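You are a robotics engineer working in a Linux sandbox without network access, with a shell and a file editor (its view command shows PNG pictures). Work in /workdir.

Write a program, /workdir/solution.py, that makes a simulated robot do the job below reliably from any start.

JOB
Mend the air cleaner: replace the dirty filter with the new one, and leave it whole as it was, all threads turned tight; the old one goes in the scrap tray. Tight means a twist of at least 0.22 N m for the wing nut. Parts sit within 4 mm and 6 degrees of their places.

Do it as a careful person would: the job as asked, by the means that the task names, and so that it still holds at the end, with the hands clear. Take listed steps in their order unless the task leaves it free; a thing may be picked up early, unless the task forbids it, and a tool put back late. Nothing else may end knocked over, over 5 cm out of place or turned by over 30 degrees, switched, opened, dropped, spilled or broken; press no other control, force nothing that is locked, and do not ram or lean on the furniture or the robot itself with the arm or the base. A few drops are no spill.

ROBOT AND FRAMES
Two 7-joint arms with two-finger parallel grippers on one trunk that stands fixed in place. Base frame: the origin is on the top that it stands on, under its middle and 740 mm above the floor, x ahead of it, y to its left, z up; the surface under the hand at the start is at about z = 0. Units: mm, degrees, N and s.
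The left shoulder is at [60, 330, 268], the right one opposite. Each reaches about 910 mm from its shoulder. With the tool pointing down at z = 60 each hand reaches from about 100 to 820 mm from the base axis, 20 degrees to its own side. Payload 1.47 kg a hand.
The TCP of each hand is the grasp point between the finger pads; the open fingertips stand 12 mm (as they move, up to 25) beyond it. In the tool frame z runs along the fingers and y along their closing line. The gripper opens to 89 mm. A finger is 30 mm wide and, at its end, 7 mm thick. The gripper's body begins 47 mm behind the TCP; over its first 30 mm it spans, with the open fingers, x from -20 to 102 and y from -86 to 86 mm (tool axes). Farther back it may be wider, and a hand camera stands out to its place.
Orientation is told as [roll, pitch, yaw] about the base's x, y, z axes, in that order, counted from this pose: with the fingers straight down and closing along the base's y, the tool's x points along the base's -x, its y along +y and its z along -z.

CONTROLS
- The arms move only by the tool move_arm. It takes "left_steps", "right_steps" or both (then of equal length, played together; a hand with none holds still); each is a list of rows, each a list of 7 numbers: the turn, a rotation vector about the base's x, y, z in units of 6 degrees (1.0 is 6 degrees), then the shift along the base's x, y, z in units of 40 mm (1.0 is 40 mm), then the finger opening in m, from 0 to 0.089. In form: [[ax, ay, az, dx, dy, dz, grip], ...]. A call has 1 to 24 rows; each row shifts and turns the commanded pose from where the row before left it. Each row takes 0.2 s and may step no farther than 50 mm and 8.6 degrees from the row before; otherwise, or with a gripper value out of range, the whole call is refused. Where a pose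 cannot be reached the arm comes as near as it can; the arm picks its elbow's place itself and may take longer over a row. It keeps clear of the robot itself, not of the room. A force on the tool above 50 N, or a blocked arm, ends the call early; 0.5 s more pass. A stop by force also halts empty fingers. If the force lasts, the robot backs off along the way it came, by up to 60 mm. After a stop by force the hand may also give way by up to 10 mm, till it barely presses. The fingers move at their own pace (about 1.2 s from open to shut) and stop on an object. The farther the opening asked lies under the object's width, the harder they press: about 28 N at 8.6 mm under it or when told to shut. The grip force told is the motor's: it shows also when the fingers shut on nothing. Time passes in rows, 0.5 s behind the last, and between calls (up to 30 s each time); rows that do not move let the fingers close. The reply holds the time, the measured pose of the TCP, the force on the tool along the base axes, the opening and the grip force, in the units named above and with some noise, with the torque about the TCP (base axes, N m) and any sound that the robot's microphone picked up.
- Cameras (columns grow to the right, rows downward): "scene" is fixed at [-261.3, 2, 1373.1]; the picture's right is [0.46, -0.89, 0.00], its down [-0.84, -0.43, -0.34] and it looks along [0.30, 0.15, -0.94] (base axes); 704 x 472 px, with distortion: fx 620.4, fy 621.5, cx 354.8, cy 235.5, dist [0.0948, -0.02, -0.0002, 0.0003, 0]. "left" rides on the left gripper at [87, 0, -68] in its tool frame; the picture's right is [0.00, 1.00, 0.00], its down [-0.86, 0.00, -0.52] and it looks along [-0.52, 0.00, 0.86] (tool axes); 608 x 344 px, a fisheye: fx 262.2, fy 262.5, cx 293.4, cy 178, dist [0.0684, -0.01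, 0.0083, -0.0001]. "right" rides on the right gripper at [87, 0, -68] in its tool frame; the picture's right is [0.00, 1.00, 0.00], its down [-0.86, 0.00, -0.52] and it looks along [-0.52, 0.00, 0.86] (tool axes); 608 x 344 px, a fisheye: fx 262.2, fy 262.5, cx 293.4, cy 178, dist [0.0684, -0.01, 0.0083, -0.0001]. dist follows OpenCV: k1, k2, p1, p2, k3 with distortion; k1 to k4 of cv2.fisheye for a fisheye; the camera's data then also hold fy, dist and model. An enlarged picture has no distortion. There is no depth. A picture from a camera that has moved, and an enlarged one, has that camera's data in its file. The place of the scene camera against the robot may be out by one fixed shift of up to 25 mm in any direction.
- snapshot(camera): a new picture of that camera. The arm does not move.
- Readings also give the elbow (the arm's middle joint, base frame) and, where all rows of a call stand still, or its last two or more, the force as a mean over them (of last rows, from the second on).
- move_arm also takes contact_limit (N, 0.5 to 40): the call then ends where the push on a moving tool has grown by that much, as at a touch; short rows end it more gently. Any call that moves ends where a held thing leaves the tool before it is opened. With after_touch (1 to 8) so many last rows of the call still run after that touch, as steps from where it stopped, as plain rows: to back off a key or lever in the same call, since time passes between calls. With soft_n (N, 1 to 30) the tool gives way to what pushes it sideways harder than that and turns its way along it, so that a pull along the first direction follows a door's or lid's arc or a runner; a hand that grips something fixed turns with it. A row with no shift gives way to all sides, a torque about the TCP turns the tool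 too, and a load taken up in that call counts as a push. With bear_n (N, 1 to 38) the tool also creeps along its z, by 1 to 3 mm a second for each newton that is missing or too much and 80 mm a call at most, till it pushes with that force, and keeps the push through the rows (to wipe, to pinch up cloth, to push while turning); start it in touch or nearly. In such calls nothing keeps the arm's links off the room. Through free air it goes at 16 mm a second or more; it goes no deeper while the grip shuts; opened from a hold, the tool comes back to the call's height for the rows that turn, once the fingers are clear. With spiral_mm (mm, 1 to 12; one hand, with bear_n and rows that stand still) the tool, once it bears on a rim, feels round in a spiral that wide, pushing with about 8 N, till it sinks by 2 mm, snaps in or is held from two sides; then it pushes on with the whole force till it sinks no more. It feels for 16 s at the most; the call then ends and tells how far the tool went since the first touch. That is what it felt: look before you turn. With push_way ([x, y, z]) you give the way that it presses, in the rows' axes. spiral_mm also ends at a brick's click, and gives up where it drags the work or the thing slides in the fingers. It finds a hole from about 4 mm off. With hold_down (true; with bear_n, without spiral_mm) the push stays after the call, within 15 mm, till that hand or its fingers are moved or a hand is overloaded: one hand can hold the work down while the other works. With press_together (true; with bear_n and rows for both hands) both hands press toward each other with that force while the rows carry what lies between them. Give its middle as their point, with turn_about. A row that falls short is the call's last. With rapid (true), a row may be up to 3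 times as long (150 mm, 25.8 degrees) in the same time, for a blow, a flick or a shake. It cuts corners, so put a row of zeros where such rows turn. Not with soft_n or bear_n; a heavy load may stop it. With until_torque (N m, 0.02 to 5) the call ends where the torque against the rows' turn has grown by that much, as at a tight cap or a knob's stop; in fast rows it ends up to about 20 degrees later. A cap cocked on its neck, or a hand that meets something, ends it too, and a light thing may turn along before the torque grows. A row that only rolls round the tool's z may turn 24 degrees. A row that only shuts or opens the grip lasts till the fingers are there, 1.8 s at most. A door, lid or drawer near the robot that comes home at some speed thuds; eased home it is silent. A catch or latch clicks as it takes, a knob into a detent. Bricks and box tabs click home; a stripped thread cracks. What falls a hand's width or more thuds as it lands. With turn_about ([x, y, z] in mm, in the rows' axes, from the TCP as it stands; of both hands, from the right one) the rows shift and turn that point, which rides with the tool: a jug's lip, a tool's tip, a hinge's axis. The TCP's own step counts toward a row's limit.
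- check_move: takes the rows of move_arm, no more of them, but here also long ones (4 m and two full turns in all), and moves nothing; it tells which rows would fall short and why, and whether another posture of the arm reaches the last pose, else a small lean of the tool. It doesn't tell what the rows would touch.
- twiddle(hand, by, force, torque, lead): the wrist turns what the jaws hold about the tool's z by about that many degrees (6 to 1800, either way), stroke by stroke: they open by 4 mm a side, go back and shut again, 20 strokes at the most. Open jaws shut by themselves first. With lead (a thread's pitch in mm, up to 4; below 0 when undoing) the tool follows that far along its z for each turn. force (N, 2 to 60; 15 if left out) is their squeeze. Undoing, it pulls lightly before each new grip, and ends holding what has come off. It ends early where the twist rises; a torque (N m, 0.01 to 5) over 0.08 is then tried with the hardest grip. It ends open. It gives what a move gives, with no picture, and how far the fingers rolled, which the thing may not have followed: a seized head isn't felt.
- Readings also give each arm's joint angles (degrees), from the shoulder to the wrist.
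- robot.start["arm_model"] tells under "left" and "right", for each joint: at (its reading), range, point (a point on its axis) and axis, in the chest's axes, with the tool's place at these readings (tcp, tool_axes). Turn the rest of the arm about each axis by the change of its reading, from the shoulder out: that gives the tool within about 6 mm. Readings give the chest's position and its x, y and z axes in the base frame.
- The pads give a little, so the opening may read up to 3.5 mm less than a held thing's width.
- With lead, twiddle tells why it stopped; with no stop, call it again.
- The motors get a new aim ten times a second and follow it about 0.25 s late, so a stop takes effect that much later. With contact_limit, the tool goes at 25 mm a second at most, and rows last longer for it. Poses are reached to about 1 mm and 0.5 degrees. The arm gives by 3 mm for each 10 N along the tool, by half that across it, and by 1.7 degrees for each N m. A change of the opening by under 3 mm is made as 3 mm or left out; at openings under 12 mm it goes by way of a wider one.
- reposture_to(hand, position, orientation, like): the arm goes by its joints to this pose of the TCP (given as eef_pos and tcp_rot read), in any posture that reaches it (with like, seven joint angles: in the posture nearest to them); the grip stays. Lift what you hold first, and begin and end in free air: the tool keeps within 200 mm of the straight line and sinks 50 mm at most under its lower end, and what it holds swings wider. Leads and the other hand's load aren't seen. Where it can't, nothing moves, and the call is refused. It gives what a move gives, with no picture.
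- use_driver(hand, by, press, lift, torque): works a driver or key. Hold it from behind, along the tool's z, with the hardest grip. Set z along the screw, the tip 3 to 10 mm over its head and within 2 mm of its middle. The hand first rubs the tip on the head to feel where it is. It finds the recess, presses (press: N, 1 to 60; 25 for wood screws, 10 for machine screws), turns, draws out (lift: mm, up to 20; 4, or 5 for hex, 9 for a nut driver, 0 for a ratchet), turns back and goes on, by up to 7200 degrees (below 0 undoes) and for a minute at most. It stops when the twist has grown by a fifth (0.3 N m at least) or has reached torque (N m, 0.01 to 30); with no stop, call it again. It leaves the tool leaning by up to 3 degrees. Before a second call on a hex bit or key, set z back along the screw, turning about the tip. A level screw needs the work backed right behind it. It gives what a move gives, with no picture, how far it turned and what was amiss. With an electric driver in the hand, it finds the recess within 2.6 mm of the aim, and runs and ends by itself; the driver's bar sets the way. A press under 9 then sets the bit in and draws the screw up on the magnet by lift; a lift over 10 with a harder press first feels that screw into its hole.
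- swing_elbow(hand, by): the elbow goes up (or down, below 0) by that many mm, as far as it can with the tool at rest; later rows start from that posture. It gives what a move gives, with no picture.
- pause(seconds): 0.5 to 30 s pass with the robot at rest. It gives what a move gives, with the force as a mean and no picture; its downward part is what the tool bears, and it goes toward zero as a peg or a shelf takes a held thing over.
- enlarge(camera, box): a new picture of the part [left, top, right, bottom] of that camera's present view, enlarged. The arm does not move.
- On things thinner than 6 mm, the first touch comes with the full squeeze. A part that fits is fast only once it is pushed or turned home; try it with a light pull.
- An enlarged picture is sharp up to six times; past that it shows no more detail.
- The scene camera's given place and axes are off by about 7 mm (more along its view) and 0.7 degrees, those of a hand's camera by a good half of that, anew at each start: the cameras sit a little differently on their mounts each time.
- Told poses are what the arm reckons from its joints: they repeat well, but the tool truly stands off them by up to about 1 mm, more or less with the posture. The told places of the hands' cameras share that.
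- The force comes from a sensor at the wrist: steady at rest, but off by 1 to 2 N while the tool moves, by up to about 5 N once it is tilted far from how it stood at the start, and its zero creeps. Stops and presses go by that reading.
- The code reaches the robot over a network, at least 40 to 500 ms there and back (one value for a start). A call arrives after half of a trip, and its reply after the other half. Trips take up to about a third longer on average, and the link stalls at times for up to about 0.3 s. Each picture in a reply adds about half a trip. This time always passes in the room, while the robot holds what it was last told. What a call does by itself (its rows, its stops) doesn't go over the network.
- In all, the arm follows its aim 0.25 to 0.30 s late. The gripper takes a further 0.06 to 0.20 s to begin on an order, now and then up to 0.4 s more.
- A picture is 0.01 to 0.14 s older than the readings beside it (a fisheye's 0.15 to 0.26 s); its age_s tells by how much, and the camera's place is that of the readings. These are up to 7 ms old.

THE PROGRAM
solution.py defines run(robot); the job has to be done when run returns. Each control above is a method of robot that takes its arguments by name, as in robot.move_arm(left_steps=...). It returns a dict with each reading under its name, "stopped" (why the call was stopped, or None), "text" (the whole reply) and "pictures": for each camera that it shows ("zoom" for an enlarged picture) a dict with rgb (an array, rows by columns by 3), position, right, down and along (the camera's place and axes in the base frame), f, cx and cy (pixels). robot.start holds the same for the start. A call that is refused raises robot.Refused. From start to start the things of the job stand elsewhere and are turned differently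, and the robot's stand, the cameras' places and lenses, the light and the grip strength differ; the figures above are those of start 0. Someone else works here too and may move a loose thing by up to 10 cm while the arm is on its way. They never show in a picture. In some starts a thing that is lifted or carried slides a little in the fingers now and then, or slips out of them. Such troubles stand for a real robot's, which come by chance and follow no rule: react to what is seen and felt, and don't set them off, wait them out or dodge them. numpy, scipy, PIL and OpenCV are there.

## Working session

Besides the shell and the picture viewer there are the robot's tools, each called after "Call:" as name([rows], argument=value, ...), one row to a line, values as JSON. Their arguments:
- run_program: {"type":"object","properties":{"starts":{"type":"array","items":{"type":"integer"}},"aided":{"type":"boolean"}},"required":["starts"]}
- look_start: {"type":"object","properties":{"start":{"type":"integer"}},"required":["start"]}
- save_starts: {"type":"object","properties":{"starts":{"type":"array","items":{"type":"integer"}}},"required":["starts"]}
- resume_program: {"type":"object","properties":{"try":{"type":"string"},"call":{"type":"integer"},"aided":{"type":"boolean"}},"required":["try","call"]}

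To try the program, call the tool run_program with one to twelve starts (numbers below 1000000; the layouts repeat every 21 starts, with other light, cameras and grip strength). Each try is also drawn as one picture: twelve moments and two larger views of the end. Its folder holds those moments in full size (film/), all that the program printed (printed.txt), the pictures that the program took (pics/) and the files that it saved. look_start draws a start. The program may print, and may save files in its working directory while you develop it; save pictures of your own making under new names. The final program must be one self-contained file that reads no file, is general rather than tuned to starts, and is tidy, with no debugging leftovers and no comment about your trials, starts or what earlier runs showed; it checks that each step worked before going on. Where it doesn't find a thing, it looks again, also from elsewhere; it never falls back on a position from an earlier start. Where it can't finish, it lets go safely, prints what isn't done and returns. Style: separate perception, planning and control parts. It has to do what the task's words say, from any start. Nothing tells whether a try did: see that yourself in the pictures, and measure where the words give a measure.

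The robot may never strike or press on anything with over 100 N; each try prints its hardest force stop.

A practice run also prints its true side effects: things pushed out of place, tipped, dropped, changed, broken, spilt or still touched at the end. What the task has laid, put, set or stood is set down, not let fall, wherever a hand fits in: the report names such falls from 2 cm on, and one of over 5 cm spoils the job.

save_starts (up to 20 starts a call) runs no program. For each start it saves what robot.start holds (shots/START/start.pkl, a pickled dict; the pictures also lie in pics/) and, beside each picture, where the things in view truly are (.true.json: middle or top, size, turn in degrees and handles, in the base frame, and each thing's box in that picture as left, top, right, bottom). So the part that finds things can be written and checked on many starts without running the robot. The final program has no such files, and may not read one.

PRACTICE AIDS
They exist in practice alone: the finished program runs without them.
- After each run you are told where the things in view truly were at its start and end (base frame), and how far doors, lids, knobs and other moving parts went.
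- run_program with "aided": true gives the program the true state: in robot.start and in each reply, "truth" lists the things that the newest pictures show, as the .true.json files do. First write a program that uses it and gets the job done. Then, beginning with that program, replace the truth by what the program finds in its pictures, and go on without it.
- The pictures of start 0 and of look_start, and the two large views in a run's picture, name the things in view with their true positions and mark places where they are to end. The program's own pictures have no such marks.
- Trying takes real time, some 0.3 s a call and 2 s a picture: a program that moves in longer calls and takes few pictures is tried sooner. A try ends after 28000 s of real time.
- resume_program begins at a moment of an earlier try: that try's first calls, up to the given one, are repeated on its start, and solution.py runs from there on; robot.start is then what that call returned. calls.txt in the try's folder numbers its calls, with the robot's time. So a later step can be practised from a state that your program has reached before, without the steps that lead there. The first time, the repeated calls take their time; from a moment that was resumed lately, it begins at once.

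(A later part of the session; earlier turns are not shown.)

```bash
cd /workdir && cat src/a_geometry.py src/b_shapes.py
```

```text
"""Change the filter of an air cleaner with a two-armed robot.

The right hand undoes the wing nut, lays nut, washer and lid on the table and puts the
dirty filter in the scrap tray.  The left hand seats the new filter.  The right hand then
rebuilds the cleaner and tightens the nut.  Every part is found with the hand cameras just
before it is taken, watched while it is carried and measured again once it is let go.

Units are mm, degrees, N and N m; places are in the robot's base frame.
"""
import itertools
from contextlib import suppress

import cv2
import numpy as np
from scipy.optimize import least_squares
from scipy.spatial.transform import Rotation

# ======================================================================================
# Geometry
# ======================================================================================

UP = np.array([0.0, 0.0, 1.0])
FINGERS_DOWN = np.diag([-1.0, 1.0, -1.0])


def turn(vector):
    """Rotation matrix of a rotation vector in degrees."""
    return Rotation.from_rotvec(np.asarray(vector, float), degrees=True).as_matrix()


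def turn_vector(matrix):
    return Rotation.from_matrix(matrix).as_rotvec(degrees=True)


def turn_between(a, b):
    """The shortest rotation that takes unit vector a to unit vector b."""
    axis = np.cross(a, b)
    sine = np.linalg.norm(axis)
    return turn(axis / max(sine, 1e-9) * np.degrees(np.arctan2(sine, a @ b)))


def wrap(angle, period=360.0):
    return (angle + period / 2) % period - period / 2


def heading(vector):
    return np.degrees(np.arctan2(vector[1], vector[0]))


def toward(angle):
    return np.array([np.cos(np.radians(angle)), np.sin(np.radians(angle)), 0.0])


def apart(a, b):
    """Distance between two places as seen from above."""
    return float(np.hypot(a[0] - b[0], a[1] - b[1]))


class Pose:
    """A rigid placement: position p and rotation matrix r."""

    def __init__(self, p, r=np.eye(3)):
        self.p, self.r = np.array(p, float), np.array(r, float)

    def __matmul__(self, other):
        return Pose(self.apply(other.p), self.r @ other.r)

    def apply(self, points):
        return np.asarray(points, float) @ self.r.T + self.p

    def local(self, points):
        return (np.asarray(points, float) - self.p) @ self.r

    def inverse(self):
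        return Pose(-self.p @ self.r, self.r.T)

    def nudged(self, step):
        """Shifted by step[:3] and turned about its own origin by step[3:]."""
        return Pose(self.p + step[:3], turn(step[3:]) @ self.r)

    def raised(self, height):
        return Pose(self.p + height * UP, self.r)

    def at_height(self, z):
        return self.raised(z - self.p[2])

    @property
    def axis(self):
        return self.r[:, 2]

    @property
    def yaw(self):
        """The heading of x once the tilt is taken out."""
        return heading(turn_between(self.axis, UP) @ self.r[:, 0])

    @property
    def tilt(self):
        return float(np.degrees(np.arccos(np.clip(self.r[2, 2], -1, 1))))


def upright(place, yaw=0.0):
    return Pose(place, turn(yaw * UP))


def tool_down(place, yaw):
    return Pose(place, turn(yaw * UP) @ FINGERS_DOWN)


# ======================================================================================
# Perception: what the things look like
# ======================================================================================

class Shape:
    """A thing in its own frame, with the origin under its middle.

    lines are its sharp edges, skin is a cloud of points over its surface, and solid tells
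    which points it hides.  colour bounds log(red/green) and log(green/blue) at the patch
    points, counted from the table's colour so that the light and the camera's cast drop
    out.  period is the turn after which it looks the same, or None if it is round.  falls
    lists the ways it may lie after a fall, each as a tilt about x and a roll about its own z.
    """

    def __init__(self, name, lines, skin, solid=None, patch=None, colour=None, period=None, falls=()):
        self.name, self.skin, self.solid = name, skin, solid
        self.patch, self.colour, self.period = patch, colour, period
        self.attitudes = [turn(yaw * UP) for yaw in np.arange(0, period or 15, 15)]
        for tilt, roll in falls:
            count = 24 if period else int(24 * np.sin(np.radians(tilt))) + 1
            self.attitudes += [turn(yaw * UP) @ turn([tilt, 0, 0]) @ turn(roll * UP)
                               for yaw in np.arange(0, 360, 360 / count)]
        spacing = sum(length_along(line)[-1] for line in lines) / 600
        points, ahead = (np.vstack([spread(line, spacing, 24, lead) for line in lines]) for lead in (0.01, 0.02))
        self.points, self.tangents = points, (ahead - points) / 0.01
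        self.radius = float(np.hypot(points[:, 0], points[:, 1]).max())
        self.height = float(points[:, 2].max())
        self.small = self.radius < 30

    def middle(self, pose):
        return pose.apply(UP * self.height / 2)

    def lowest(self, pose):
        return pose.apply(self.skin)[:, 2].min()


def length_along(line):
    return np.r_[0, np.cumsum(np.linalg.norm(np.diff(line, axis=0), axis=1))]


def spread(line, spacing, least=2, lead=0.0):
    """Points at even steps along a polyline."""
    along = length_along(line)
    marks = np.linspace(0, along[-1], max(int(along[-1] / spacing), least), endpoint=False) + lead
    return np.column_stack([np.interp(marks, along, column) for column in np.transpose(line)])


def ring(radius, z, count=180):
    angles = np.linspace(0, 2 * np.pi, count + 1)
    return np.column_stack([radius * np.cos(angles), radius * np.sin(angles), np.full(count + 1, z)])


def grid(half, step, first=(1, 0, 0), second=(0, 1, 0)):
    """Points that fill a square, or a box of half sizes (a, b), spanned by two directions."""
    a, b = (np.arange(-(size // step), size // step + 1) * step for size in np.broadcast_to(half, 2))
    return (a[:, None, None] * np.asarray(first, float) + b[:, None] * np.asarray(second, float)).reshape(-1, 3)


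def region(polygon, per_mm=5):
    """A test of whether points (a, b) lie in a polygon of the positive quadrant."""
    corners = np.round(np.array(polygon) * per_mm).astype(np.int32) + 1
    mask = np.zeros(corners.max(axis=0)[::-1] + 2, np.uint8)
    mask = cv2.erode(cv2.fillPoly(mask, [corners], 1), np.ones((3, 3), np.uint8)) > 0

    def inside(a, b):
        rows = np.clip(b * per_mm + 1.5, 0, mask.shape[0] - 1).astype(int)
        return mask[rows, np.clip(a * per_mm + 1.5, 0, mask.shape[1] - 1).astype(int)]
    return inside


def lathe(profile):
    """The skin and the solid of a body turned from a closed profile of (radius, height)."""
    inside = region(profile)
    circles = [*profile, *spread([*profile, profile[0]], 4)]
    skin = np.vstack([ring(radius, z, int(1.6 * radius) + 4) for radius, z in circles])
    return skin, lambda p: inside(np.hypot(p[..., 0], p[..., 1]), p[..., 2])


def make_pan():
    profile = [(0, 0), (0, STUD_TOP), (3, STUD_TOP), (3, 25), (42.5, 25), (42.5, 15), (92.5, 15), (92.5, 59),
               (95.5, 59), (95.5, 0)]
    return Shape("pan", [ring(92.5, 59), ring(95.5, 59)], *lathe(profile))


def make_filter(name, colour):
    rings = [ring(r, z) for r, z in ((70, 50), (47.5, 50), (70, 46), (47.5, 46), (70, 0))]
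    return Shape(name, rings, *lathe([(47.5, 0), (70, 0), (70, 50), (47.5, 50)]), ring(59, 50, 16), colour,
                 falls=[(tilt, 0) for tilt in range(11, 60, 11)])


def make_lid():
    edges = [(4, 31), (22, 31), (24, 29), (77.2, 14), (96.8, 13), (99.8, 9.5), (99.8, 0)]
    profile = edges[:3] + [(24, 13), (96.8, 13), (99.8, 9.5), (99.8, 0), (4, 0)]
    return Shape("lid", [ring(r, z) for r, z in edges], *lathe(profile), ring(60, 14, 16),
                 ((-0.5, -0.1), (-0.7, -0.18)), falls=[(tilt, 0) for tilt in range(9, 50, 9)])


def make_washer():
    edges = [(3.5, 7.4), (5, 9), (13.75, 8.7), (13.9, 0)]
    profile = [(3.5, 0), (3.5, 7.4), (5, 9), (13.5, 9), (13.9, 8.4), (13.9, 0)]
    return Shape("washer", [ring(r, z) for r, z in edges], *lathe(profile), ring(9.5, 9, 8),
                 ((0.3, 2.0), (-0.2, 0.5)), falls=[(25, 0), (50, 0), (90, 0)])


def make_nut():
    """The wings stand along x."""
    wing = np.array([(7.6, 2.7), (12, 3.4), (22.2, 11.9), (22.7, 13), (22.75, 21.6), (21, 23.8),
                     (15.2, 23.9), (6, 11.8)])
    lines = [ring(3.3, 12), ring(7.5, 12), ring(7.8, 0.3)]
    for side in (-1, 1):
        lines += [np.column_stack([side * wing[:, 0], np.full(len(wing), y), wing[:, 1]]) for y in (-1.9, 1.9)]
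    in_wing, (_, in_hub) = region(wing), lathe([(3.35, 0), (7.7, 0), (7.5, 12), (3.35, 12)])

    def solid(p):
        return in_hub(p) | (np.abs(p[..., 1]) < 1.8) & in_wing(np.abs(p[..., 0]), p[..., 2])
    return Shape("wing nut", lines, np.vstack([spread(line, 2) for line in lines]), solid, period=180,
                 falls=[(90, 0), (113, 0), (33, 90)])


def make_tray():
    corner = ring(15, 40, 40)
    rim = np.vstack([corner[10 * k:10 * k + 11] + toward(45 + 90 * k) * 90 * np.sqrt(2) for k in range(4)])
    outline = np.vstack([rim, rim[:1]])
    skin = np.vstack([spread(outline, 3), spread(outline * [0.96, 0.96, 1], 3), grid(96, 4) + TRAY_FLOOR * UP])
    return Shape("scrap tray", [outline], skin, None, rim[::3] * [0.88, 0.88, 0.6],
                 ((0.25, 2.0), (-0.6, 0.0)), period=90)


def make_leaflet():
    """A card folded like a roof; the printed side looks along -x."""
    face = np.array([(-96, -210, 0), (-96, 210, 0), (53, 210, 263), (53, -210, 263), (-96, -210, 0)], float)
    skin = grid((96, 212), 4)
    skin[:, 2] = np.interp(skin[:, 0], [-96, 53, 96], [0, 263, 0])
    border = [(149 * k - 96, y, 263 * k) for k in (0.05, 0.35, 0.65) for y in (-195, -100, 0, 100, 195)]
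    return Shape("leaflet", [face], skin, None, np.array(border), ((-0.4, -0.05), (-0.6, -0.12)), period=360)


STUD_TOP = 105.0
TRAY_FLOOR = 4.0
NEW_FILTER = make_filter("new filter", ((0.3, 2.0), (0.1, 3.0)))
DIRTY_FILTER = make_filter("dirty filter", ((-0.12, 0.28), (-0.3, 0.25)))
PAN, LID, WASHER, NUT = make_pan(), make_lid(), make_washer(), make_nut()
TRAY, LEAFLET = make_tray(), make_leaflet()

# Height of each part's underside in the whole cleaner.
SEAT = {NEW_FILTER: 15.0, DIRTY_FILTER: 15.0, LID: 55.2, WASHER: 86.0, NUT: 94.9}
```

```bash
cd /workdir && cat src/c_vision.py
```

```text
# ======================================================================================
# Perception: pictures and model fitting
# ======================================================================================

def fingertip_reach(gap):
    """How far the fingertips stand beyond the TCP at an opening."""
    return float(np.interp(gap, [0, 20, 40, 60, 89], [24.3, 25.2, 24.1, 21.1, 12.0]))


class Lens:
    """The mapping from a camera's own frame to a picture's pixels."""

    def __init__(self, picture):
        self.focal = np.array([picture["f"], picture.get("fy", picture["f"])])
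        self.centre = np.array([picture["cx"], picture["cy"]])
        self.fisheye = picture["dist"] if picture.get("model") == "fisheye" else None
        self.size = np.array(np.shape(picture["rgb"])[1::-1])

    def project(self, local):
        if self.fisheye is None:
            return self.centre + self.focal * local[..., :2] / np.maximum(local[..., 2:], 1e-3)
        off_axis = np.maximum(np.hypot(local[..., 0], local[..., 1]), 1e-9)
        angle = np.minimum(np.arctan2(off_axis, local[..., 2]), 1.5)
        bent = angle * np.polyval([*self.fisheye[::-1], 1.0], angle ** 2)
        return self.centre + self.focal * local[..., :2] * (bent / off_axis)[..., None]

    def shows(self, pixels):
        inside = np.all((pixels > 3) & (pixels < self.size - 4), axis=-1)
        if self.fisheye is not None:
            inside &= np.linalg.norm((pixels - self.centre) / self.focal, axis=-1) < 1.1
        return inside


def told_pose(picture):
    axes = np.column_stack([picture["right"], picture["down"], picture["along"]])
    return Pose(picture["position"], Rotation.from_matrix(axes).as_matrix())


class Camera:
    """A hand camera with what is learned about it: its error on the mount, the table's colour."""

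    def __init__(self, picture, tool):
        self.lens, self.mount = Lens(picture), tool.inverse() @ told_pose(picture)
        self.correction = Pose(np.zeros(3))
        self.calibrated = False
        self.table_colour = np.array([0.2, 0.35])

    @property
    def height_errors(self):
        """By how much things may seem too high or too low."""
        return (0,) if self.calibrated else range(-30, 31, 6)

    def box_around(self, point, half, tool):
        """The part of the picture that shows half mm round a point, or None if that is most of it."""
        local = (tool @ self.mount @ self.correction).local(point)
        radius = max(self.lens.focal[0] * np.arctan(half / np.linalg.norm(local)), 45)
        if radius > 150:
            return None
        middle = np.clip(self.lens.project(local), radius, self.lens.size - 1 - radius)
        return [int(edge) for edge in (*middle - radius, *middle + radius)]

    def learn_table_colour(self, views):
        """Take the middle one of the wooden tones in the views."""
        chroma = np.vstack([view.chroma[::3, ::3].reshape(-1, 2) for view in views])
        wooden = np.all((chroma > [0.0, 0.2]) & (chroma < [0.45, 0.65]), axis=1)
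        if wooden.mean() > 0.03:
            self.table_colour = np.median(chroma[wooden], axis=0)

    def calibrate(self, shape, guess, views):
        """Find the error on the mount from views of a level thing at a known height.

        Gives the thing's pose, or None and no change if the views do not agree on one.
        """
        before, step = self.correction, np.zeros(6)
        sightings = [examine(shape, guess, view, 45) for view in views]
        for _ in range(3):
            seen = [view.pose.local(sighting.pose.p) for view, sighting in zip(views, sightings)]

            def misses(unknowns):
                correction, place = Pose(np.zeros(3)).nudged(unknowns[:6]), [*unknowns[6:], guess.p[2]]
                gaps = [(view.told @ correction).apply(point) - place for view, point in zip(views, seen)]
                return np.r_[np.ravel(gaps), 0.2 * unknowns[:6] / [5, 5, 10, 0.5, 0.5, 0.5]]
            solution = least_squares(misses, np.r_[step, guess.p[:2]])
            step, guess = solution.x[:6], upright([*solution.x[6:], guess.p[2]])
            self.correction = Pose(np.zeros(3)).nudged(step)
            sightings = [fit(shape, guess, view, LEVEL) for view in views]
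        self.calibrated = all(sighting.quality > SURE and np.linalg.norm(sighting.pose.p - guess.p) < 1.5
                              for sighting in sightings)
        if not self.calibrated:
            self.correction = before
        return guess if self.calibrated else None


class View:
    """A picture, with the camera and the hand as they stood when it was taken."""

    DIRECTIONS = 8
    SIGHT_STEPS = np.r_[0.8:12:0.8, 12:60:2, 60:200:5]

    def __init__(self, picture, camera, tool, gap):
        self.camera, self.tool, self.gap = camera, tool, gap
        self.lens, self.told = Lens(picture), told_pose(picture)
        rgb = cv2.GaussianBlur(np.asarray(picture["rgb"], np.float32), (0, 0), 1.0)
        self.image = 150 * ((rgb + 4) / np.percentile(rgb + 4, 70)) ** 0.7
        self.chroma = -np.diff(np.log(rgb + 4), axis=2)
        self._edge_distance = None

    @property
    def pose(self):
        return self.told @ self.camera.correction

    def project(self, points):
        return self.lens.project(self.pose.local(points))

    def pixels_per_mm(self, point):
        return self.lens.focal[0] / np.linalg.norm(point - self.pose.p)

    def index(self, pixels):
        cells = np.clip(pixels + 0.5, 0, self.lens.size - 1).astype(int)
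        return cells[..., 1], cells[..., 0]

    def has_colour(self, points, bounds):
        pixels = self.project(points)
        chroma = self.chroma[self.index(pixels)] - self.camera.table_colour
        low, high = np.transpose(bounds)
        return np.all((chroma > low) & (chroma < high), axis=-1) & self.lens.shows(pixels)

    def in_fingers(self, points):
        x, y, z = np.moveaxis(self.tool.local(points), -1, 0)
        behind_pad = np.abs(y) - self.gap / 2
        return ((np.abs(x) < 16) & (z < fingertip_reach(self.gap) + 0.5)
                & (behind_pad > -0.3) & (behind_pad < 10 + 0.4 * np.maximum(25 - z, 0)))

    def visible_edges(self, shape, pose, fingers=True):
        """The edge points of a placed shape that the camera can see, and their directions."""
        points = pose.apply(shape.points)
        sight = self.pose.p - points
        sight /= np.linalg.norm(sight, axis=1, keepdims=True)
        rays = points[:, None] + sight[:, None] * self.SIGHT_STEPS[:, None]
        hidden = shape.solid(pose.local(rays)) if shape.solid else np.zeros(rays.shape[:2], bool)
        if fingers:
            hidden |= self.in_fingers(rays)
        seen = ~hidden.any(axis=1)
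        return shape.points[seen], shape.tangents[seen]

    def outline(self, points, tangents):
        """Pixels of edge points and the unit normals of the edges there."""
        pixels = self.project(points)
        normals = (self.project(points + 0.1 * tangents) - pixels)[..., ::-1] * [1, -1]
        return pixels, normals / np.maximum(np.linalg.norm(normals, axis=-1, keepdims=True), 1e-9)

    def edges_near(self, pixels, normals, sigma):
        """For each pixel, the way along its normal to the nearby edges and how sure that is."""
        span = np.arange(-int(2.5 * sigma + 3), int(2.5 * sigma + 4), dtype=float)
        profiles = 0
        for aside in (-1.5, 0, 1.5):
            start = pixels + aside * normals[:, ::-1] * [1, -1]
            across = (start[:, None] + span[:, None] * normals[:, None]).astype(np.float32)
            profiles = profiles + cv2.remap(self.image, across, None, cv2.INTER_LINEAR,
                                            borderMode=cv2.BORDER_REPLICATE) / 3
        slope = np.linalg.norm(profiles[:, 2:] - profiles[:, :-2], axis=-1) / 2
        before, here, after = slope[:, :-2], slope[:, 1:-1], slope[:, 2:]
        peak = (here > before) & (here >= after)
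        offsets = span[2:-2] + peak * 0.5 * (before - after) / np.minimum(before - 2 * here + after, -1e-6)
        votes = peak * here ** 2 / (here ** 2 + 9.0) * np.exp(-0.5 * (offsets / sigma) ** 2)
        total = votes.sum(axis=1) * self.lens.shows(pixels)
        return (votes * offsets).sum(axis=1) / (votes.sum(axis=1) + 1e-9), total

    def edge_distance(self, pixels, normals):
        """Pixels from each point to the nearest edge that runs about the same way."""
        if self._edge_distance is None:
            across, down = (cv2.Sobel(self.image, -1, *order) for order in ((1, 0), (0, 1)))
            strongest = np.argmax(across ** 2 + down ** 2, axis=2)[..., None]
            across, down = (np.take_along_axis(g, strongest, 2)[..., 0] for g in (across, down))
            edges = cv2.Canny(across.astype(np.int16), down.astype(np.int16), 16, 32, L2gradient=True) > 0
            way = np.degrees(np.arctan2(down, across))
            self._edge_distance = np.stack([
                cv2.distanceTransform(np.uint8(~(edges & (np.abs(wrap(way - angle, 180)) < 22))), cv2.DIST_L2, 3)
                for angle in np.arange(0, 180, 180 / self.DIRECTIONS)])
        direction = np.round(np.arctan2(normals[..., 1], normals[..., 0]) / np.pi * self.DIRECTIONS)
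        return self._edge_distance[(direction.astype(int) % self.DIRECTIONS, *self.index(pixels))]


class Sighting:
    """A fitted pose; quality is the share of the shape's visible edges that the picture bears out."""

    def __init__(self, pose, quality):
        self.pose, self.quality = pose, quality


# How far a fit may move a pose: shift along x, y, z and turn about x, y, z.
RESTING = np.array([30, 30, 0.02, 0.02, 0.02, 30])
LEVEL = np.array([30, 30, 30, 0.02, 0.02, 30])
FREE = np.array([30, 30, 30, 15, 15, 15])
ON_SOMETHING = np.array([30, 30, 1, 3, 3, 15])

# Qualities from which a sighting is worth a closer look, is believed, and needs no bettering.
LIKELY, SURE, GOOD = 0.3, 0.45, 0.6


def borne_out(hits, normals):
    """The share of edge points that are hits; edges of all directions must add to it, so no stripes pass."""
    def breadth(weights):
        x, y = normals[..., 0], normals[..., 1]
        return (weights * x * x).sum(-1) * (weights * y * y).sum(-1) - (weights * x * y).sum(-1) ** 2
    return np.sqrt(np.maximum(breadth(hits), 0) / np.maximum(breadth(1), 1e-9))


def fit(shape, pose, view, freedom, reach=4.0):
    """Pull a shape onto the picture's edges, from a pose that is right to about reach pixels."""
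    step, quality = np.zeros(6), 0.0
    for round_, sigma in enumerate(np.r_[np.geomspace(max(reach, 1.5), 1.3, 9), 1.3, 1.3]):
        now = pose.nudged(step)
        if round_ % 4 == 0:
            points, tangents = view.visible_edges(shape, now)
            if len(points) < 20:
                break
        pixels, normals = view.outline(now.apply(points), tangents @ now.r.T)
        offsets, votes = view.edges_near(pixels, normals, sigma)
        quality = borne_out(np.minimum(votes, 1), normals) / max(view.lens.shows(pixels).mean(), 0.7)
        slopes = np.column_stack([
            ((view.project(pose.nudged(step + 0.01 * unit).apply(points)) - pixels) * normals).sum(axis=1) / 0.01
            for unit in np.eye(6)])
        weighted = slopes.T * (votes / (votes + 0.25)) / (2 * sigma) ** 2
        step += np.linalg.solve(weighted @ slopes + np.diag(freedom ** -2.0),
                                weighted @ offsets - step / freedom ** 2)
    found = pose.nudged(step)
    return Sighting(found, quality * colour_share(shape, view, found.apply))


def colour_share(shape, view, place):
    """A factor up to 1 for how well the colour fits; place puts the patch points in the room."""
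    if shape.colour is None:
        return 1.0
    return np.clip(view.has_colour(place(shape.patch), shape.colour).mean(axis=-1) / 0.5, 0.1, 1)


def search(shape, view, placings, step, freedom, keep=5):
    """Try each (pose, shifts step mm apart), fit the likeliest; gives sightings, best first."""
    guesses = []
    for pose, shifts in placings:
        shifts = shifts[view.lens.shows(view.project(shape.middle(pose) + shifts))]
        if not len(shifts):
            continue
        centre = Pose(pose.p + shifts.mean(axis=0), pose.r)
        points, tangents = view.visible_edges(shape, centre, fingers=False)
        pick = np.linspace(0, len(points) - 1, 70).astype(int)
        pixels, normals = view.outline(pose.apply(points[pick]) + shifts[:, None], tangents[pick] @ pose.r.T)
        slack = max(step * view.pixels_per_mm(centre.p), 2.5)
        hits = np.clip(1 - view.edge_distance(pixels, normals) / slack, 0, 1)
        scores = borne_out(np.where(view.lens.shows(pixels), hits, 0.1), normals)
        scores *= colour_share(shape, view, lambda patch: pose.apply(patch) + shifts[:, None])
        for _ in range(3):
            best = int(np.argmax(scores))
            guesses.append((scores[best], Pose(pose.p + shifts[best], pose.r), slack))
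            scores[np.linalg.norm(shifts - shifts[best], axis=1) < 2.5 * step] = -1
    guesses.sort(key=lambda guess: -guess[0])
    return best_first(fit(shape, pose, view, freedom, slack) for _, pose, slack in guesses[:keep])


def best_first(sightings):
    return sorted(sightings, key=lambda sighting: -sighting.quality)


def polish(shape, sighting, view):
    """Shake a poor fit loose from the wrong edges."""
    random, scale = np.random.default_rng(0), np.r_[[0.05 * shape.radius + 0.5] * 3, 5, 5, 5]
    for _ in range(25):
        if sighting.quality > GOOD:
            break
        shaken = fit(shape, sighting.pose.nudged(random.normal(size=6) * scale), view, FREE, 9)
        sighting = best_first([sighting, shaken])[0]
    return sighting


def turned(shape, pose, step):
    """The pose turned about its own axis in steps, through all that the shape can show."""
    return [pose @ upright(np.zeros(3), yaw) for yaw in np.arange(0, shape.period or step, step)]


def level_if_it_fits(shape, sighting, view):
    """Fit tilt and height too, and keep the tilt only where the picture insists on it."""
    free = polish(shape, fit(shape, sighting.pose, view, FREE, 5), view)
    starts = (shape.middle(free.pose) - UP * shape.height / 2, sighting.pose.p)
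    level = best_first(fit(shape, upright(start, free.pose.yaw), view, LEVEL) for start in starts)[0]
    insists = free.pose.tilt > (4 if shape.small else 1.5) and free.quality > level.quality + 0.05
    return free if insists else level


def slid_onto(pose, view, point, normal, most=3.0):
    """The pose moved along the line of sight, where a picture is least sure, onto a plane close by."""
    sight = (pose.p - view.pose.p) / np.linalg.norm(pose.p - view.pose.p)
    way = normal @ (point - pose.p) / (normal @ sight)
    return Pose(pose.p + way * sight, pose.r) if abs(way) < most else pose


def examine(shape, guess, view, half=14):
    """The best sighting of a thing that lies within half mm of a guess."""
    step = max(shape.radius / 30, 1.5)
    placings = [(pose.raised(height), grid(half, step))
                for pose in turned(shape, guess, 10) for height in view.camera.height_errors]
    sightings = search(shape, view, placings, step, LEVEL if guess.tilt < 4 else FREE)
    return level_if_it_fits(shape, sightings[0], view) if sightings else Sighting(guess, 0.0)


def examine_held(shape, guess, view):
    """The best sighting of a thing in the fingers, where it may have slid or swung between the pads."""
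    across, closing, along = view.tool.r.T
    pads = view.tool.apply(15 * UP)
    swings = [Pose(pads + turn(angle * closing) @ (guess.p - pads), turn(angle * closing) @ guess.r)
              for angle in (0, -10, 10, -20, 20)]
    sightings = search(shape, view, [(pose, grid(12, 1.5, across, along)) for pose in swings], 1.5, FREE)
    best = level_if_it_fits(shape, best_first([fit(shape, guess, view, FREE, 6), *sightings])[0], view)
    if shape.small:
        best.pose = slid_onto(best.pose, view, guess.p, across)
    return best


def sweep(shape, view, spot, reliefs):
    """Sightings, best first, of a thing that may lie any way round on one of some reliefs near a spot."""
    step = 3 if shape.small else 5
    places, placings = grid(125, step) + spot * [1, 1, 0], []
    for attitude, relief in itertools.product(shape.attitudes, reliefs):
        pose = Pose(-attitude @ UP * shape.height / 2, attitude)
        feet = pose.apply(shape.skin[::len(shape.skin) // 150 + 1])
        heights = (relief(feet + places[:, None]) - feet[:, 2]).max(axis=1)
        stays = heights < (relief(places) + 0.5 * shape.radius + 9 if shape.small else 1.5 * STUD_TOP)
        placings.append((pose, (places + heights[:, None] * UP)[stays]))
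    distinct = []
    for sighting in search(shape, view, placings, step, ON_SOMETHING, keep=40):
        if len(distinct) < 3 and all(apart(sighting.pose.p, other.pose.p) > 25 for other in distinct):
            distinct.append(sighting)
    if not shape.small:
        distinct = [level_if_it_fits(shape, sighting, view) for sighting in distinct]
    return best_first(distinct)


def survey_for(shape, views, z, step, yaws=(0,)):
    """Sightings of a thing that stands at height z anywhere before the robot, rated by all the views."""
    placings = [(upright([0, 0, z], yaw), grid((290, 520), step) + [320, 170, 0]) for yaw in yaws]
    freedom = RESTING if views[0].camera.calibrated else LEVEL
    sightings = [sighting for view in views for sighting in search(shape, view, placings, step, freedom)[:2]]
    for sighting in sightings:
        qualities = [fit(shape, sighting.pose, view, freedom, 6).quality for view in views
                     if view.lens.shows(view.project(sighting.pose.apply(shape.points))).mean() > 0.6]
        sighting.quality = sum(qualities) / (len(qualities) + 0.4)
    return best_first(sighting for sighting in sightings if sighting.quality > LIKELY)
```

```bash
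cd /workdir && cat src/d_planning.py src/e_control.py
```

```text
# ======================================================================================
# Planning
# ======================================================================================

class Arm:
    """The reach of one arm, in polar terms about its base.

    A polar pose is (azimuth, radius, z, twist, lean about x, lean about y).  The twist is
    the hand's turn against the arm, 0 with the camera on the far side.
    """

    AZIMUTH, RADIUS, Z, TWIST = range(4)
    NEAREST, FARTHEST, MOST_TWIST = 200.0, 780.0, 165.0

    def __init__(self, readings, side):
        model = readings["arm_model"][side]
        chest = Pose(readings["chest position"], np.transpose(readings["chest axes"]))
        self.zero, self.limits = np.array(model["at"]), np.transpose(model["range"])
        self.pivots, self.axes = chest.apply(model["point"]), model["axis"] @ chest.r.T
        self.tool = chest @ Pose(model["tcp"], Rotation.from_matrix(np.transpose(model["tool_axes"])).as_matrix())
        self.base = self.pivots[0] * [1, 1, 0]

    def forward(self, joints):
        """The tool's pose at some joint angles."""
        pose = self.tool
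        for pivot, rotation in zip(self.pivots[::-1], turn(self.axes * (joints - self.zero)[:, None])[::-1]):
            pose = Pose(pivot - rotation @ pivot, rotation) @ pose
        return pose

    def posture(self, pose, swivel=0.0):
        """Joint angles for a pose with the elbow up and the upper arm swivelled by so much."""
        azimuth, _, _, twist = self.polar(pose)[:4]
        sign = np.sign(self.axes[0, 2])
        seed = np.clip([sign * azimuth, -10, swivel, 130, 0, 55, -sign * twist], *self.limits * 0.99)

        def misses(joints):
            reached = self.forward(joints)
            return np.r_[reached.p - pose.p, 5 * turn_vector(reached.r @ pose.r.T), joints[2] - swivel]
        return least_squares(misses, seed, bounds=self.limits, max_nfev=40).x

    def polar(self, pose):
        lean = turn_between(-UP, pose.axis)
        azimuth = heading(pose.p - self.base)
        twist = wrap(heading(lean.T @ pose.r[:, 0]) - azimuth)
        return np.array([azimuth, apart(pose.p, self.base), pose.p[2], twist, *turn_vector(lean)[:2]])

    def pose(self, azimuth, radius, z, twist, lean_x=0.0, lean_y=0.0):
        down = tool_down(self.base + radius * toward(azimuth) + z * UP, twist + azimuth - 180)
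        return down.nudged(np.r_[0, 0, 0, lean_x, lean_y, 0])


class Grip:
    """A way to take a part: the opening before, the gap after, and where the TCP stands in its frame.

    A small part that has toppled is pinched at the height given as pinch, with the fingers
    down and the camera on the side from which the hand can lean to right it.
    """

    def __init__(self, opening, gap, height, pinch=None, radius=0.0, yaws=range(0, 360, 10)):
        self.opening, self.gap, self.height, self.pinch = opening, gap, height, pinch
        self.local = [tool_down(side * toward(yaw + 90) + height * UP, yaw)
                      for yaw in yaws for side in {radius, -radius}]

    def fits(self, gap):
        return abs(gap - self.gap) <= 3

    def tools(self, part, pose):
        """The tool poses for a part that lies so."""
        along_axis = [pose @ tool for tool in self.local]
        if self.pinch is None or pose.tilt < 12:
            return along_axis if pose.tilt < 55 else []
        place = pose.apply(self.pinch * UP) + 7 * pose.axis * [1, 1, 0]
        place[2] = max(place[2] - 6.7, part.lowest(pose) + 1.5) + fingertip_reach(self.gap)
        return [tool_down(place, heading(tool.r[:, 1]) - 90) for tool in along_axis
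                if abs(tool.r[2, 1]) < 0.35 and tool.r[2, 0] < 0.4]


class RoughGrip(Grip):
    """Any hold from above on a small part, good only for moving it to where there is room."""

    def __init__(self, opening):
        super().__init__(opening, 14.5, 27)

    def fits(self, gap):
        return gap > 4

    def tools(self, part, pose):
        skin = pose.apply(part.skin)
        place = np.r_[skin[:, :2].mean(axis=0), part.lowest(pose) + self.height]
        tools = [tool_down(place + aside * toward(yaw), yaw) for yaw in range(0, 360, 10) for aside in (0, -8, 8)]
        return [tool for tool in tools if np.abs(tool.local(skin)[:, 1]).max() < self.opening / 2 - 3]


FILTER_WALL, LID_KNOB, WASHER_RIM = Grip(35, 24, 54, radius=57.5), Grip(62, 48, 42.5), Grip(42, 25.8, 27, 4.5)
NUT_TIPS, NUT_FLATS = Grip(58, 45.8, 27.5, 17.3, yaws=(90, 270)), Grip(58, 14.5, 28.5, yaws=(0, 180))
PROPER_GRIP = {NEW_FILTER: FILTER_WALL, DIRTY_FILTER: FILTER_WALL, LID: LID_KNOB, WASHER: WASHER_RIM, NUT: NUT_TIPS}
ROUGH_GRIPS = [RoughGrip(opening) for opening in (56, 44, 35, 26)]
MOST_LEAN = 60.0


def standing(part, hold, place, yaw):
    """The tool pose that stands a held part on a place, as upright as the hand can lean for it."""
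    tool = turn(yaw * UP) @ hold.r.T
    lean = turn_vector(turn_between(-UP, tool[:, 2]))
    attitude = turn(lean * (MOST_LEAN / max(np.linalg.norm(lean), MOST_LEAN) - 1)) @ turn(yaw * UP)
    return Pose(place - part.lowest(Pose(np.zeros(3), attitude)) * UP, attitude) @ hold.inverse()


def bulk(gap, load=None, hold=None):
    """Points over the underside of the hand and of what it holds, in the tool's frame."""
    tip = fingertip_reach(gap)
    finger = [(0, 0), (7, 0), (12, 17), (17, 42), (28, 54), (42, 63)]
    fingers = [(x, side * (gap / 2 + out), tip - back)
               for x in (-15, -5, 5, 15) for side in (-1, 1) for out, back in finger]
    camera, palm = grid((42, 21), 10.5) + [60, 0, -47], grid((20, 70), 10) - 60 * UP
    parts = [fingers, camera, palm, ring(55, -77, 30), ring(80, -170, 40)]
    if load is not None:
        disc = grid(load.radius, 12)
        disc = np.vstack([disc[np.linalg.norm(disc, axis=1) < load.radius], ring(load.radius, 0, 48)])
        parts += [hold.apply(disc), hold.apply(disc + load.height * UP)]
    return np.vstack(parts)


class Layout:
    """What is known to stand where, and where the table was seen bare."""

    CELL, CORNER, SIZE = 2.0, np.array([-300.0, -700.0]), (600, 850)
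    POST_RADIUS = 68.0

    def __init__(self, posts):
        self.posts = np.array(posts)
        self.things, self.traces = {}, {}
        self.floor = grid((450, 750), 10) + [300, 150, 0]
        self.bare = np.zeros(len(self.floor), bool)
        self.far_corner = np.full(2, np.inf)

    def lose(self, shape):
        """Stop counting on a thing's place, but keep it as the spot to search from."""
        if shape in self.things:
            self.traces[shape] = self.things.pop(shape).p

    def note_bare(self, view):
        """Mark the floor points that have the table's colour in a view."""
        self.bare |= view.has_colour(self.floor, ((-0.08, 0.08), (-0.1, 0.1)))
        table = self.floor[self.room() > 25]
        if len(table):
            self.far_corner = table[:, :2].max(axis=0)

    def room(self):
        """For each floor point, the radius of the bare table round it."""
        bare = cv2.medianBlur(np.uint8(self.bare).reshape(91, 151), 3)
        return 10 * cv2.distanceTransform(np.pad(bare, 1), cv2.DIST_L2, 5)[1:-1, 1:-1].ravel()

    def relief(self, margin, without=None):
        """A function that gives the height of the tallest thing within margin of points."""
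        def cells(points):
            index = np.clip((points[..., :2] - self.CORNER) / self.CELL + 0.5, 0, np.subtract(self.SIZE, 1))
            return tuple(np.moveaxis(index.astype(int), -1, 0))
        heights = np.zeros(self.SIZE, np.float32)
        for shape, pose in self.things.items():
            if shape is not without:
                skin = pose.apply(shape.skin)
                np.maximum.at(heights, cells(skin), skin[:, 2])
        width = 2 * int(round(margin / self.CELL)) + 1
        heights = cv2.dilate(heights, cv2.getStructuringElement(cv2.MORPH_ELLIPSE, (width, width)))
        return lambda points: heights[cells(points)]

    def seat(self, part):
        """Where a part belongs in the cleaner."""
        return self.things[PAN].p + SEAT[part] * UP

    def on_stud(self, pose):
        return PAN in self.things and apart(pose.p, self.things[PAN].p) < 3 and pose.tilt < 10 and pose.p[2] < STUD_TOP

    def rested(self, part, pose, view):
        """A small part's sighting, made surer by knowing what it must rest on."""
        if not part.small:
            return pose
        if self.on_stud(pose):
            return slid_onto(pose, view, self.things[PAN].p, view.tool.r[:, 0])
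        skin = pose.apply(part.skin)
        return slid_onto(pose, view, pose.raised((self.relief(2, part)(skin) - skin[:, 2]).max()).p, UP)

    def crowding(self, points):
        """How far points come too near the robot's posts, or pass the table's far sides, where a wall may be."""
        nearest = np.linalg.norm(points[:, None, :2] - self.posts[:, :2], axis=-1).min()
        return max(self.POST_RADIUS + 15 - nearest, (points[:, :2] - self.far_corner).max(), 0)


def best_tool_pose(arm, layout, poses, body, now, without=None):
    """Of some tool poses, the one that leaves the hand most room and is easiest to reach, or None."""
    polar = np.array([arm.polar(pose) for pose in poses])
    radius, twist = polar[:, Arm.RADIUS], polar[:, Arm.TWIST]
    outward_lean = np.array([pose.axis @ toward(heading(pose.p - arm.base)) for pose in poses])
    points = np.array([pose.apply(body) for pose in poses])
    cost = (0.03 * np.abs(radius - 380) + np.maximum(245 - radius, 0)
            + 0.03 * np.abs(twist - arm.polar(now)[Arm.TWIST]) + 0.3 * np.maximum(np.abs(twist) - 105, 0)
            + 0.2 * np.linalg.norm(polar[:, 4:], axis=1) + 100 * np.maximum(outward_lean, 0)
            + [2 * layout.crowding(cloud) for cloud in points])
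    for margin, price in ((2, 1000), (6, 60), (14, 20), (28, 6)):
        cost += price * np.any(layout.relief(margin, without)(points) > points[..., 2] + 1, axis=1)
    cost += 1000 * ((radius < Arm.NEAREST) | (radius > Arm.FARTHEST) | (np.abs(twist) > Arm.MOST_TWIST))
    return poses[int(np.argmin(cost))] if cost.min() < 1000 else None


def lowest_clear(pose, body, relief):
    """The lowest TCP height over a pose's place at which the body stays above the relief."""
    points = pose.apply(body)
    return pose.p[2] + float((relief(points) - points[:, 2]).max())


def polar_ways(first, last):
    """Smooth ways from one polar pose to another: the direct one and some that bend inward."""
    change = np.abs(last - first)
    for lead, bend in [(0.5, 0)] + [(lead, bend) for lead in (0, 0.5, 1) for bend in (-360, -240, -120)]:
        if -bend > 12 * change[Arm.AZIMUTH]:
            continue
        control = (first + last) / 2
        control[Arm.AZIMUTH] = first[Arm.AZIMUTH] + lead * (last - first)[Arm.AZIMUTH]
        control[Arm.RADIUS] += bend
        count = max(change[Arm.AZIMUTH] / 3, (change[Arm.RADIUS] - bend) / 20, change[Arm.TWIST:].max() / 6)
        share = np.linspace(0, 1, int(count) + 2)[:, None]
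        way = (1 - share) ** 2 * first + 2 * share * (1 - share) * control + share ** 2 * last
        if way[:, Arm.RADIUS].min() > min(first[Arm.RADIUS], last[Arm.RADIUS], 240) - 1:
            yield way, -0.03 * bend


def plan_route(arm, layout, start, goal, body, headroom):
    """Poses that swing the hand about its base to a goal, no higher than it takes to clear everything."""
    reliefs, routes = [(layout.relief(16), 0), (layout.relief(6), 45)], []
    for way, detour in polar_ways(arm.polar(start), arm.polar(goal)):
        poses = [arm.pose(*polar) for polar in way]
        along = length_along(np.array([pose.p[:2] for pose in poses]))
        cost = detour + 0.08 * along[-1] + 5 * max(layout.crowding(pose.apply(body)) for pose in poses)
        for relief, price in reliefs:
            needed = np.array([lowest_clear(pose, body, relief) + headroom for pose in poses])
            needed[[0, -1]] = np.maximum(needed[[0, -1]], [start.p[2], goal.p[2]])
            heights = np.maximum((needed - np.abs(along[:, None] - along)).max(axis=1), min(start.p[2], goal.p[2]))
            routes.append((cost + price + (heights.mean() + heights.max()) / 2, poses, heights))
    _, poses, heights = min(routes, key=lambda route: route[0])
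    return [pose.at_height(z) for pose, z in zip(poses, heights)] + [goal]


def choose_parking(arm, layout, work, parts):
    """Roomy places on the bare table for some parts, the biggest first; None if there are none."""
    floor, room, places = layout.floor, layout.room(), {}
    radius = np.linalg.norm(floor - arm.base, axis=1)
    way = np.linalg.norm(floor - work, axis=1)
    for margin in (40, 70, 100):
        room = np.where(layout.relief(margin)(floor) > 0.8 * margin + 30, np.minimum(room, margin), room)
    for part in sorted(parts, key=lambda shape: -shape.radius):
        spare = np.where((radius > 260) & (radius < 620), room - part.radius, -1)
        best = int(np.argmax(np.minimum(spare, 55) - 0.02 * way))
        if spare[best] < 0:
            return None
        places[part] = floor[best]
        room = np.minimum(room, np.linalg.norm(floor - floor[best], axis=1) - part.radius)
    return places


# ======================================================================================
# Control: one hand
# ======================================================================================

class Setback(Exception):
    """A step went wrong in a way that another try may mend."""


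class OutOfReach(Setback):
    """The arm touched nothing, but could not get to a pose."""


class Bump(Setback):
    """The arm met something where free air was expected."""


class Failure(Exception):
    """The job cannot be finished."""


class Link:
    """The robot's controls and its latest readings."""

    def __init__(self, robot):
        self.robot, self.readings = robot, dict(robot.start)

    def call(self, control, **arguments):
        try:
            reply = getattr(self.robot, control)(**arguments)
        except self.robot.Refused as reason:
            raise Setback(f"the robot refused {control}: {reason}") from reason
        self.readings.update(reply)
        return reply


class Hand:
    """An arm with its gripper and camera.

    aim is the pose last commanded, load the part in the fingers, grip the way it was taken
    and hold its pose in the tool's frame.
    """

    ROWS_PER_CALL, POSES_PER_LEG, WIDEST = 24, 7, 89.0
    GIVE = np.array([0.15, 0.15, 0.3])  # mm that the arm yields for each N

    def __init__(self, link, side):
        self.link, self.side = link, side
        self.arm = Arm(link.readings, side)
        self.camera = Camera(link.readings["pictures"][side], self.pose)
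        self.aim, self.opening = self.pose, min(self.gap, self.WIDEST)
        self.load = self.grip = self.hold = None
        self.idle_force = np.zeros(3)

    def reading(self, name):
        return self.link.readings[f"{self.side}_{name}"]

    @property
    def pose(self):
        turned_by = Rotation.from_euler("xyz", self.reading("tcp_rot"), degrees=True).as_matrix()
        return Pose(self.reading("eef_pos"), turned_by @ FINGERS_DOWN)

    @property
    def gap(self):
        return self.reading("finger_gap")

    @property
    def twist(self):
        return self.arm.polar(self.aim)[Arm.TWIST]

    @property
    def body(self):
        return bulk(self.gap, self.load, self.hold)

    @property
    def load_pose(self):
        return self.pose @ self.hold

    @property
    def holds_squarely(self):
        return self.grip is PROPER_GRIP[self.load] and self.hold.tilt > 174

    def play(self, steps, **options):
        """Run steps of (shift, turn), one to a row; tells whether the robot ended them early."""
        for first in range(0, len(steps), self.ROWS_PER_CALL):
            batch = np.array(steps[first:first + self.ROWS_PER_CALL], float)
            rows = np.column_stack([batch[:, 3:] / 6, batch[:, :3] / 40, np.full(len(batch), self.opening / 1000)])
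            stopped = self.link.call("move_arm", **{f"{self.side}_steps": rows.tolist()}, **options)["stopped"]
            for step in batch:
                self.aim = self.aim.nudged(step)
            if stopped and "contact_limit" in options:
                way = batch[0, :3] / np.linalg.norm(batch[0, :3])
                self.aim = Pose(self.aim.p + way * (way @ (self.pose.p - self.aim.p)), self.aim.r)
            elif stopped or "bear_n" in options:
                self.aim = self.pose
            if self.load is not None and (self.gap < self.grip.gap - 12 or "left the tool" in str(stopped)):
                raise Setback(f"the {self.load.name} left the fingers")
            if stopped:
                return True
        return False

    def follow(self, poses, step=35.0, **options):
        """Go through some poses in rows of at most step mm; tells whether the robot ended them early."""
        steps, start = [], self.aim
        for goal in poses:
            change = np.r_[goal.p - start.p, turn_vector(goal.r @ start.r.T)]
            rows = max(np.linalg.norm(change[:3]) / step, np.linalg.norm(change[3:]) / 8)
            if np.abs(change).max() > 0.05:
                steps += [change / np.ceil(rows)] * int(np.ceil(rows))
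                start = goal
        return self.play(steps, **options)

    def move(self, *poses, step=35.0):
        """Go through some poses in free air."""
        stopped = self.follow(poses, step)
        astray = self.aim.inverse() @ self.pose
        if np.linalg.norm(astray.p) > 1.0 or np.linalg.norm(turn_vector(astray.r)) > 0.8:
            self.aim = self.pose
        if stopped:
            raise Bump(f"the {self.side} hand was stopped on its way")
        if np.linalg.norm(self.pose.p - poses[-1].p) > 6:
            raise OutOfReach(f"the {self.side} hand did not get where it was sent")

    def cruise(self, route, step):
        """Follow a long route in legs, so that the elbow cannot drift far out into the room."""
        *legs, last = (route[first:first + self.POSES_PER_LEG] for first in range(0, len(route), self.POSES_PER_LEG))
        for leg in legs:
            with suppress(OutOfReach):
                self.move(*leg, step=step)
            self.raise_elbow()
        self.move(*last, step=step)
        self.straighten()

    def feel(self, goal, step=1.5, force=3.0):
        """Go slowly toward a pose; tells whether a touch ended the way."""
        return self.follow([goal], step, contact_limit=force)

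    def settle(self, goal):
        """Come down to a pose from just above, steering out what the joints' friction leaves."""
        self.move(goal.raised(9), step=15)
        for gain in (0, 0.5, 0.5):
            self.play([np.r_[gain * (goal.p - self.pose.p)[:2], -3, 0, 0, 0]])

    def roll(self, angle, rate=22.5, **options):
        """Turn about the fingers' direction, anticlockwise from above for a positive angle."""
        rows = max(int(np.ceil(abs(angle) / rate)), 1)
        return self.play([np.r_[0, 0, 0, -self.aim.axis * angle / rows]] * rows, **options)

    def stand(self, rows=3, **options):
        return self.play([np.zeros(6)] * rows, **options)

    def push(self):
        """The mean force on the resting tool, counted from what it bore in free air."""
        self.stand()
        return np.array(self.reading("contact_force")) - self.idle_force

    def ease(self):
        """Give way to what pushes the tool until hardly any force is left."""
        for _ in range(3):
            force = self.push()
            if np.linalg.norm(force) < 1.5:
                break
            self.play([np.r_[force * self.GIVE, 0, 0, 0]])

    def set_opening(self, opening):
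        if abs(opening - self.opening) > 1:
            self.opening = opening
            self.stand(1)

    def let_go(self):
        self.load = self.hold = None
        self.set_opening(self.grip.opening)

    def raise_elbow(self):
        """Swing the elbow back up if it has sunk to one side of the arm."""
        wrist = self.pose.apply(-200 * UP)
        if abs((self.reading("elbow") - self.arm.base) @ toward(heading(wrist - self.arm.base) + 90)) > 55:
            self.link.call("swing_elbow", hand=self.side, by=300)

    def straighten(self, slack=35.0):
        """Unwind a swivelled upper arm, in hops short enough for the tool to stay near its place."""
        self.raise_elbow()
        for _ in range(8):
            swivel = self.reading("joint angles")[2]
            if abs(swivel) < slack:
                return
            slack, pose = 12.0, self.aim
            like = self.arm.posture(pose, swivel - np.clip(swivel, -25, 25))
            angles = Rotation.from_matrix(pose.r @ FINGERS_DOWN).as_euler("xyz", degrees=True)
            try:
                stopped = self.link.call("reposture_to", hand=self.side, position=pose.p.tolist(),
                                         orientation=angles.tolist(), like=like.tolist())["stopped"]
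            except Setback:
                return
            if stopped:
                self.aim = self.pose
                raise Bump(f"the {self.side} arm was stopped as it straightened")

    def look(self, point=None, half=None):
        """A view from the hand's camera, enlarged round a point if one is given."""
        self.link.call("pause", seconds=0.5)
        self.idle_force = np.array(self.reading("contact_force"))
        box = None if point is None else self.camera.box_around(point, half, self.pose)
        if box is None:
            picture = self.link.call("snapshot", camera=self.side)["pictures"][self.side]
        else:
            picture = self.link.call("enlarge", camera=self.side, box=box)["pictures"]["zoom"]
        return View(picture, self.camera, self.pose, self.gap)
```

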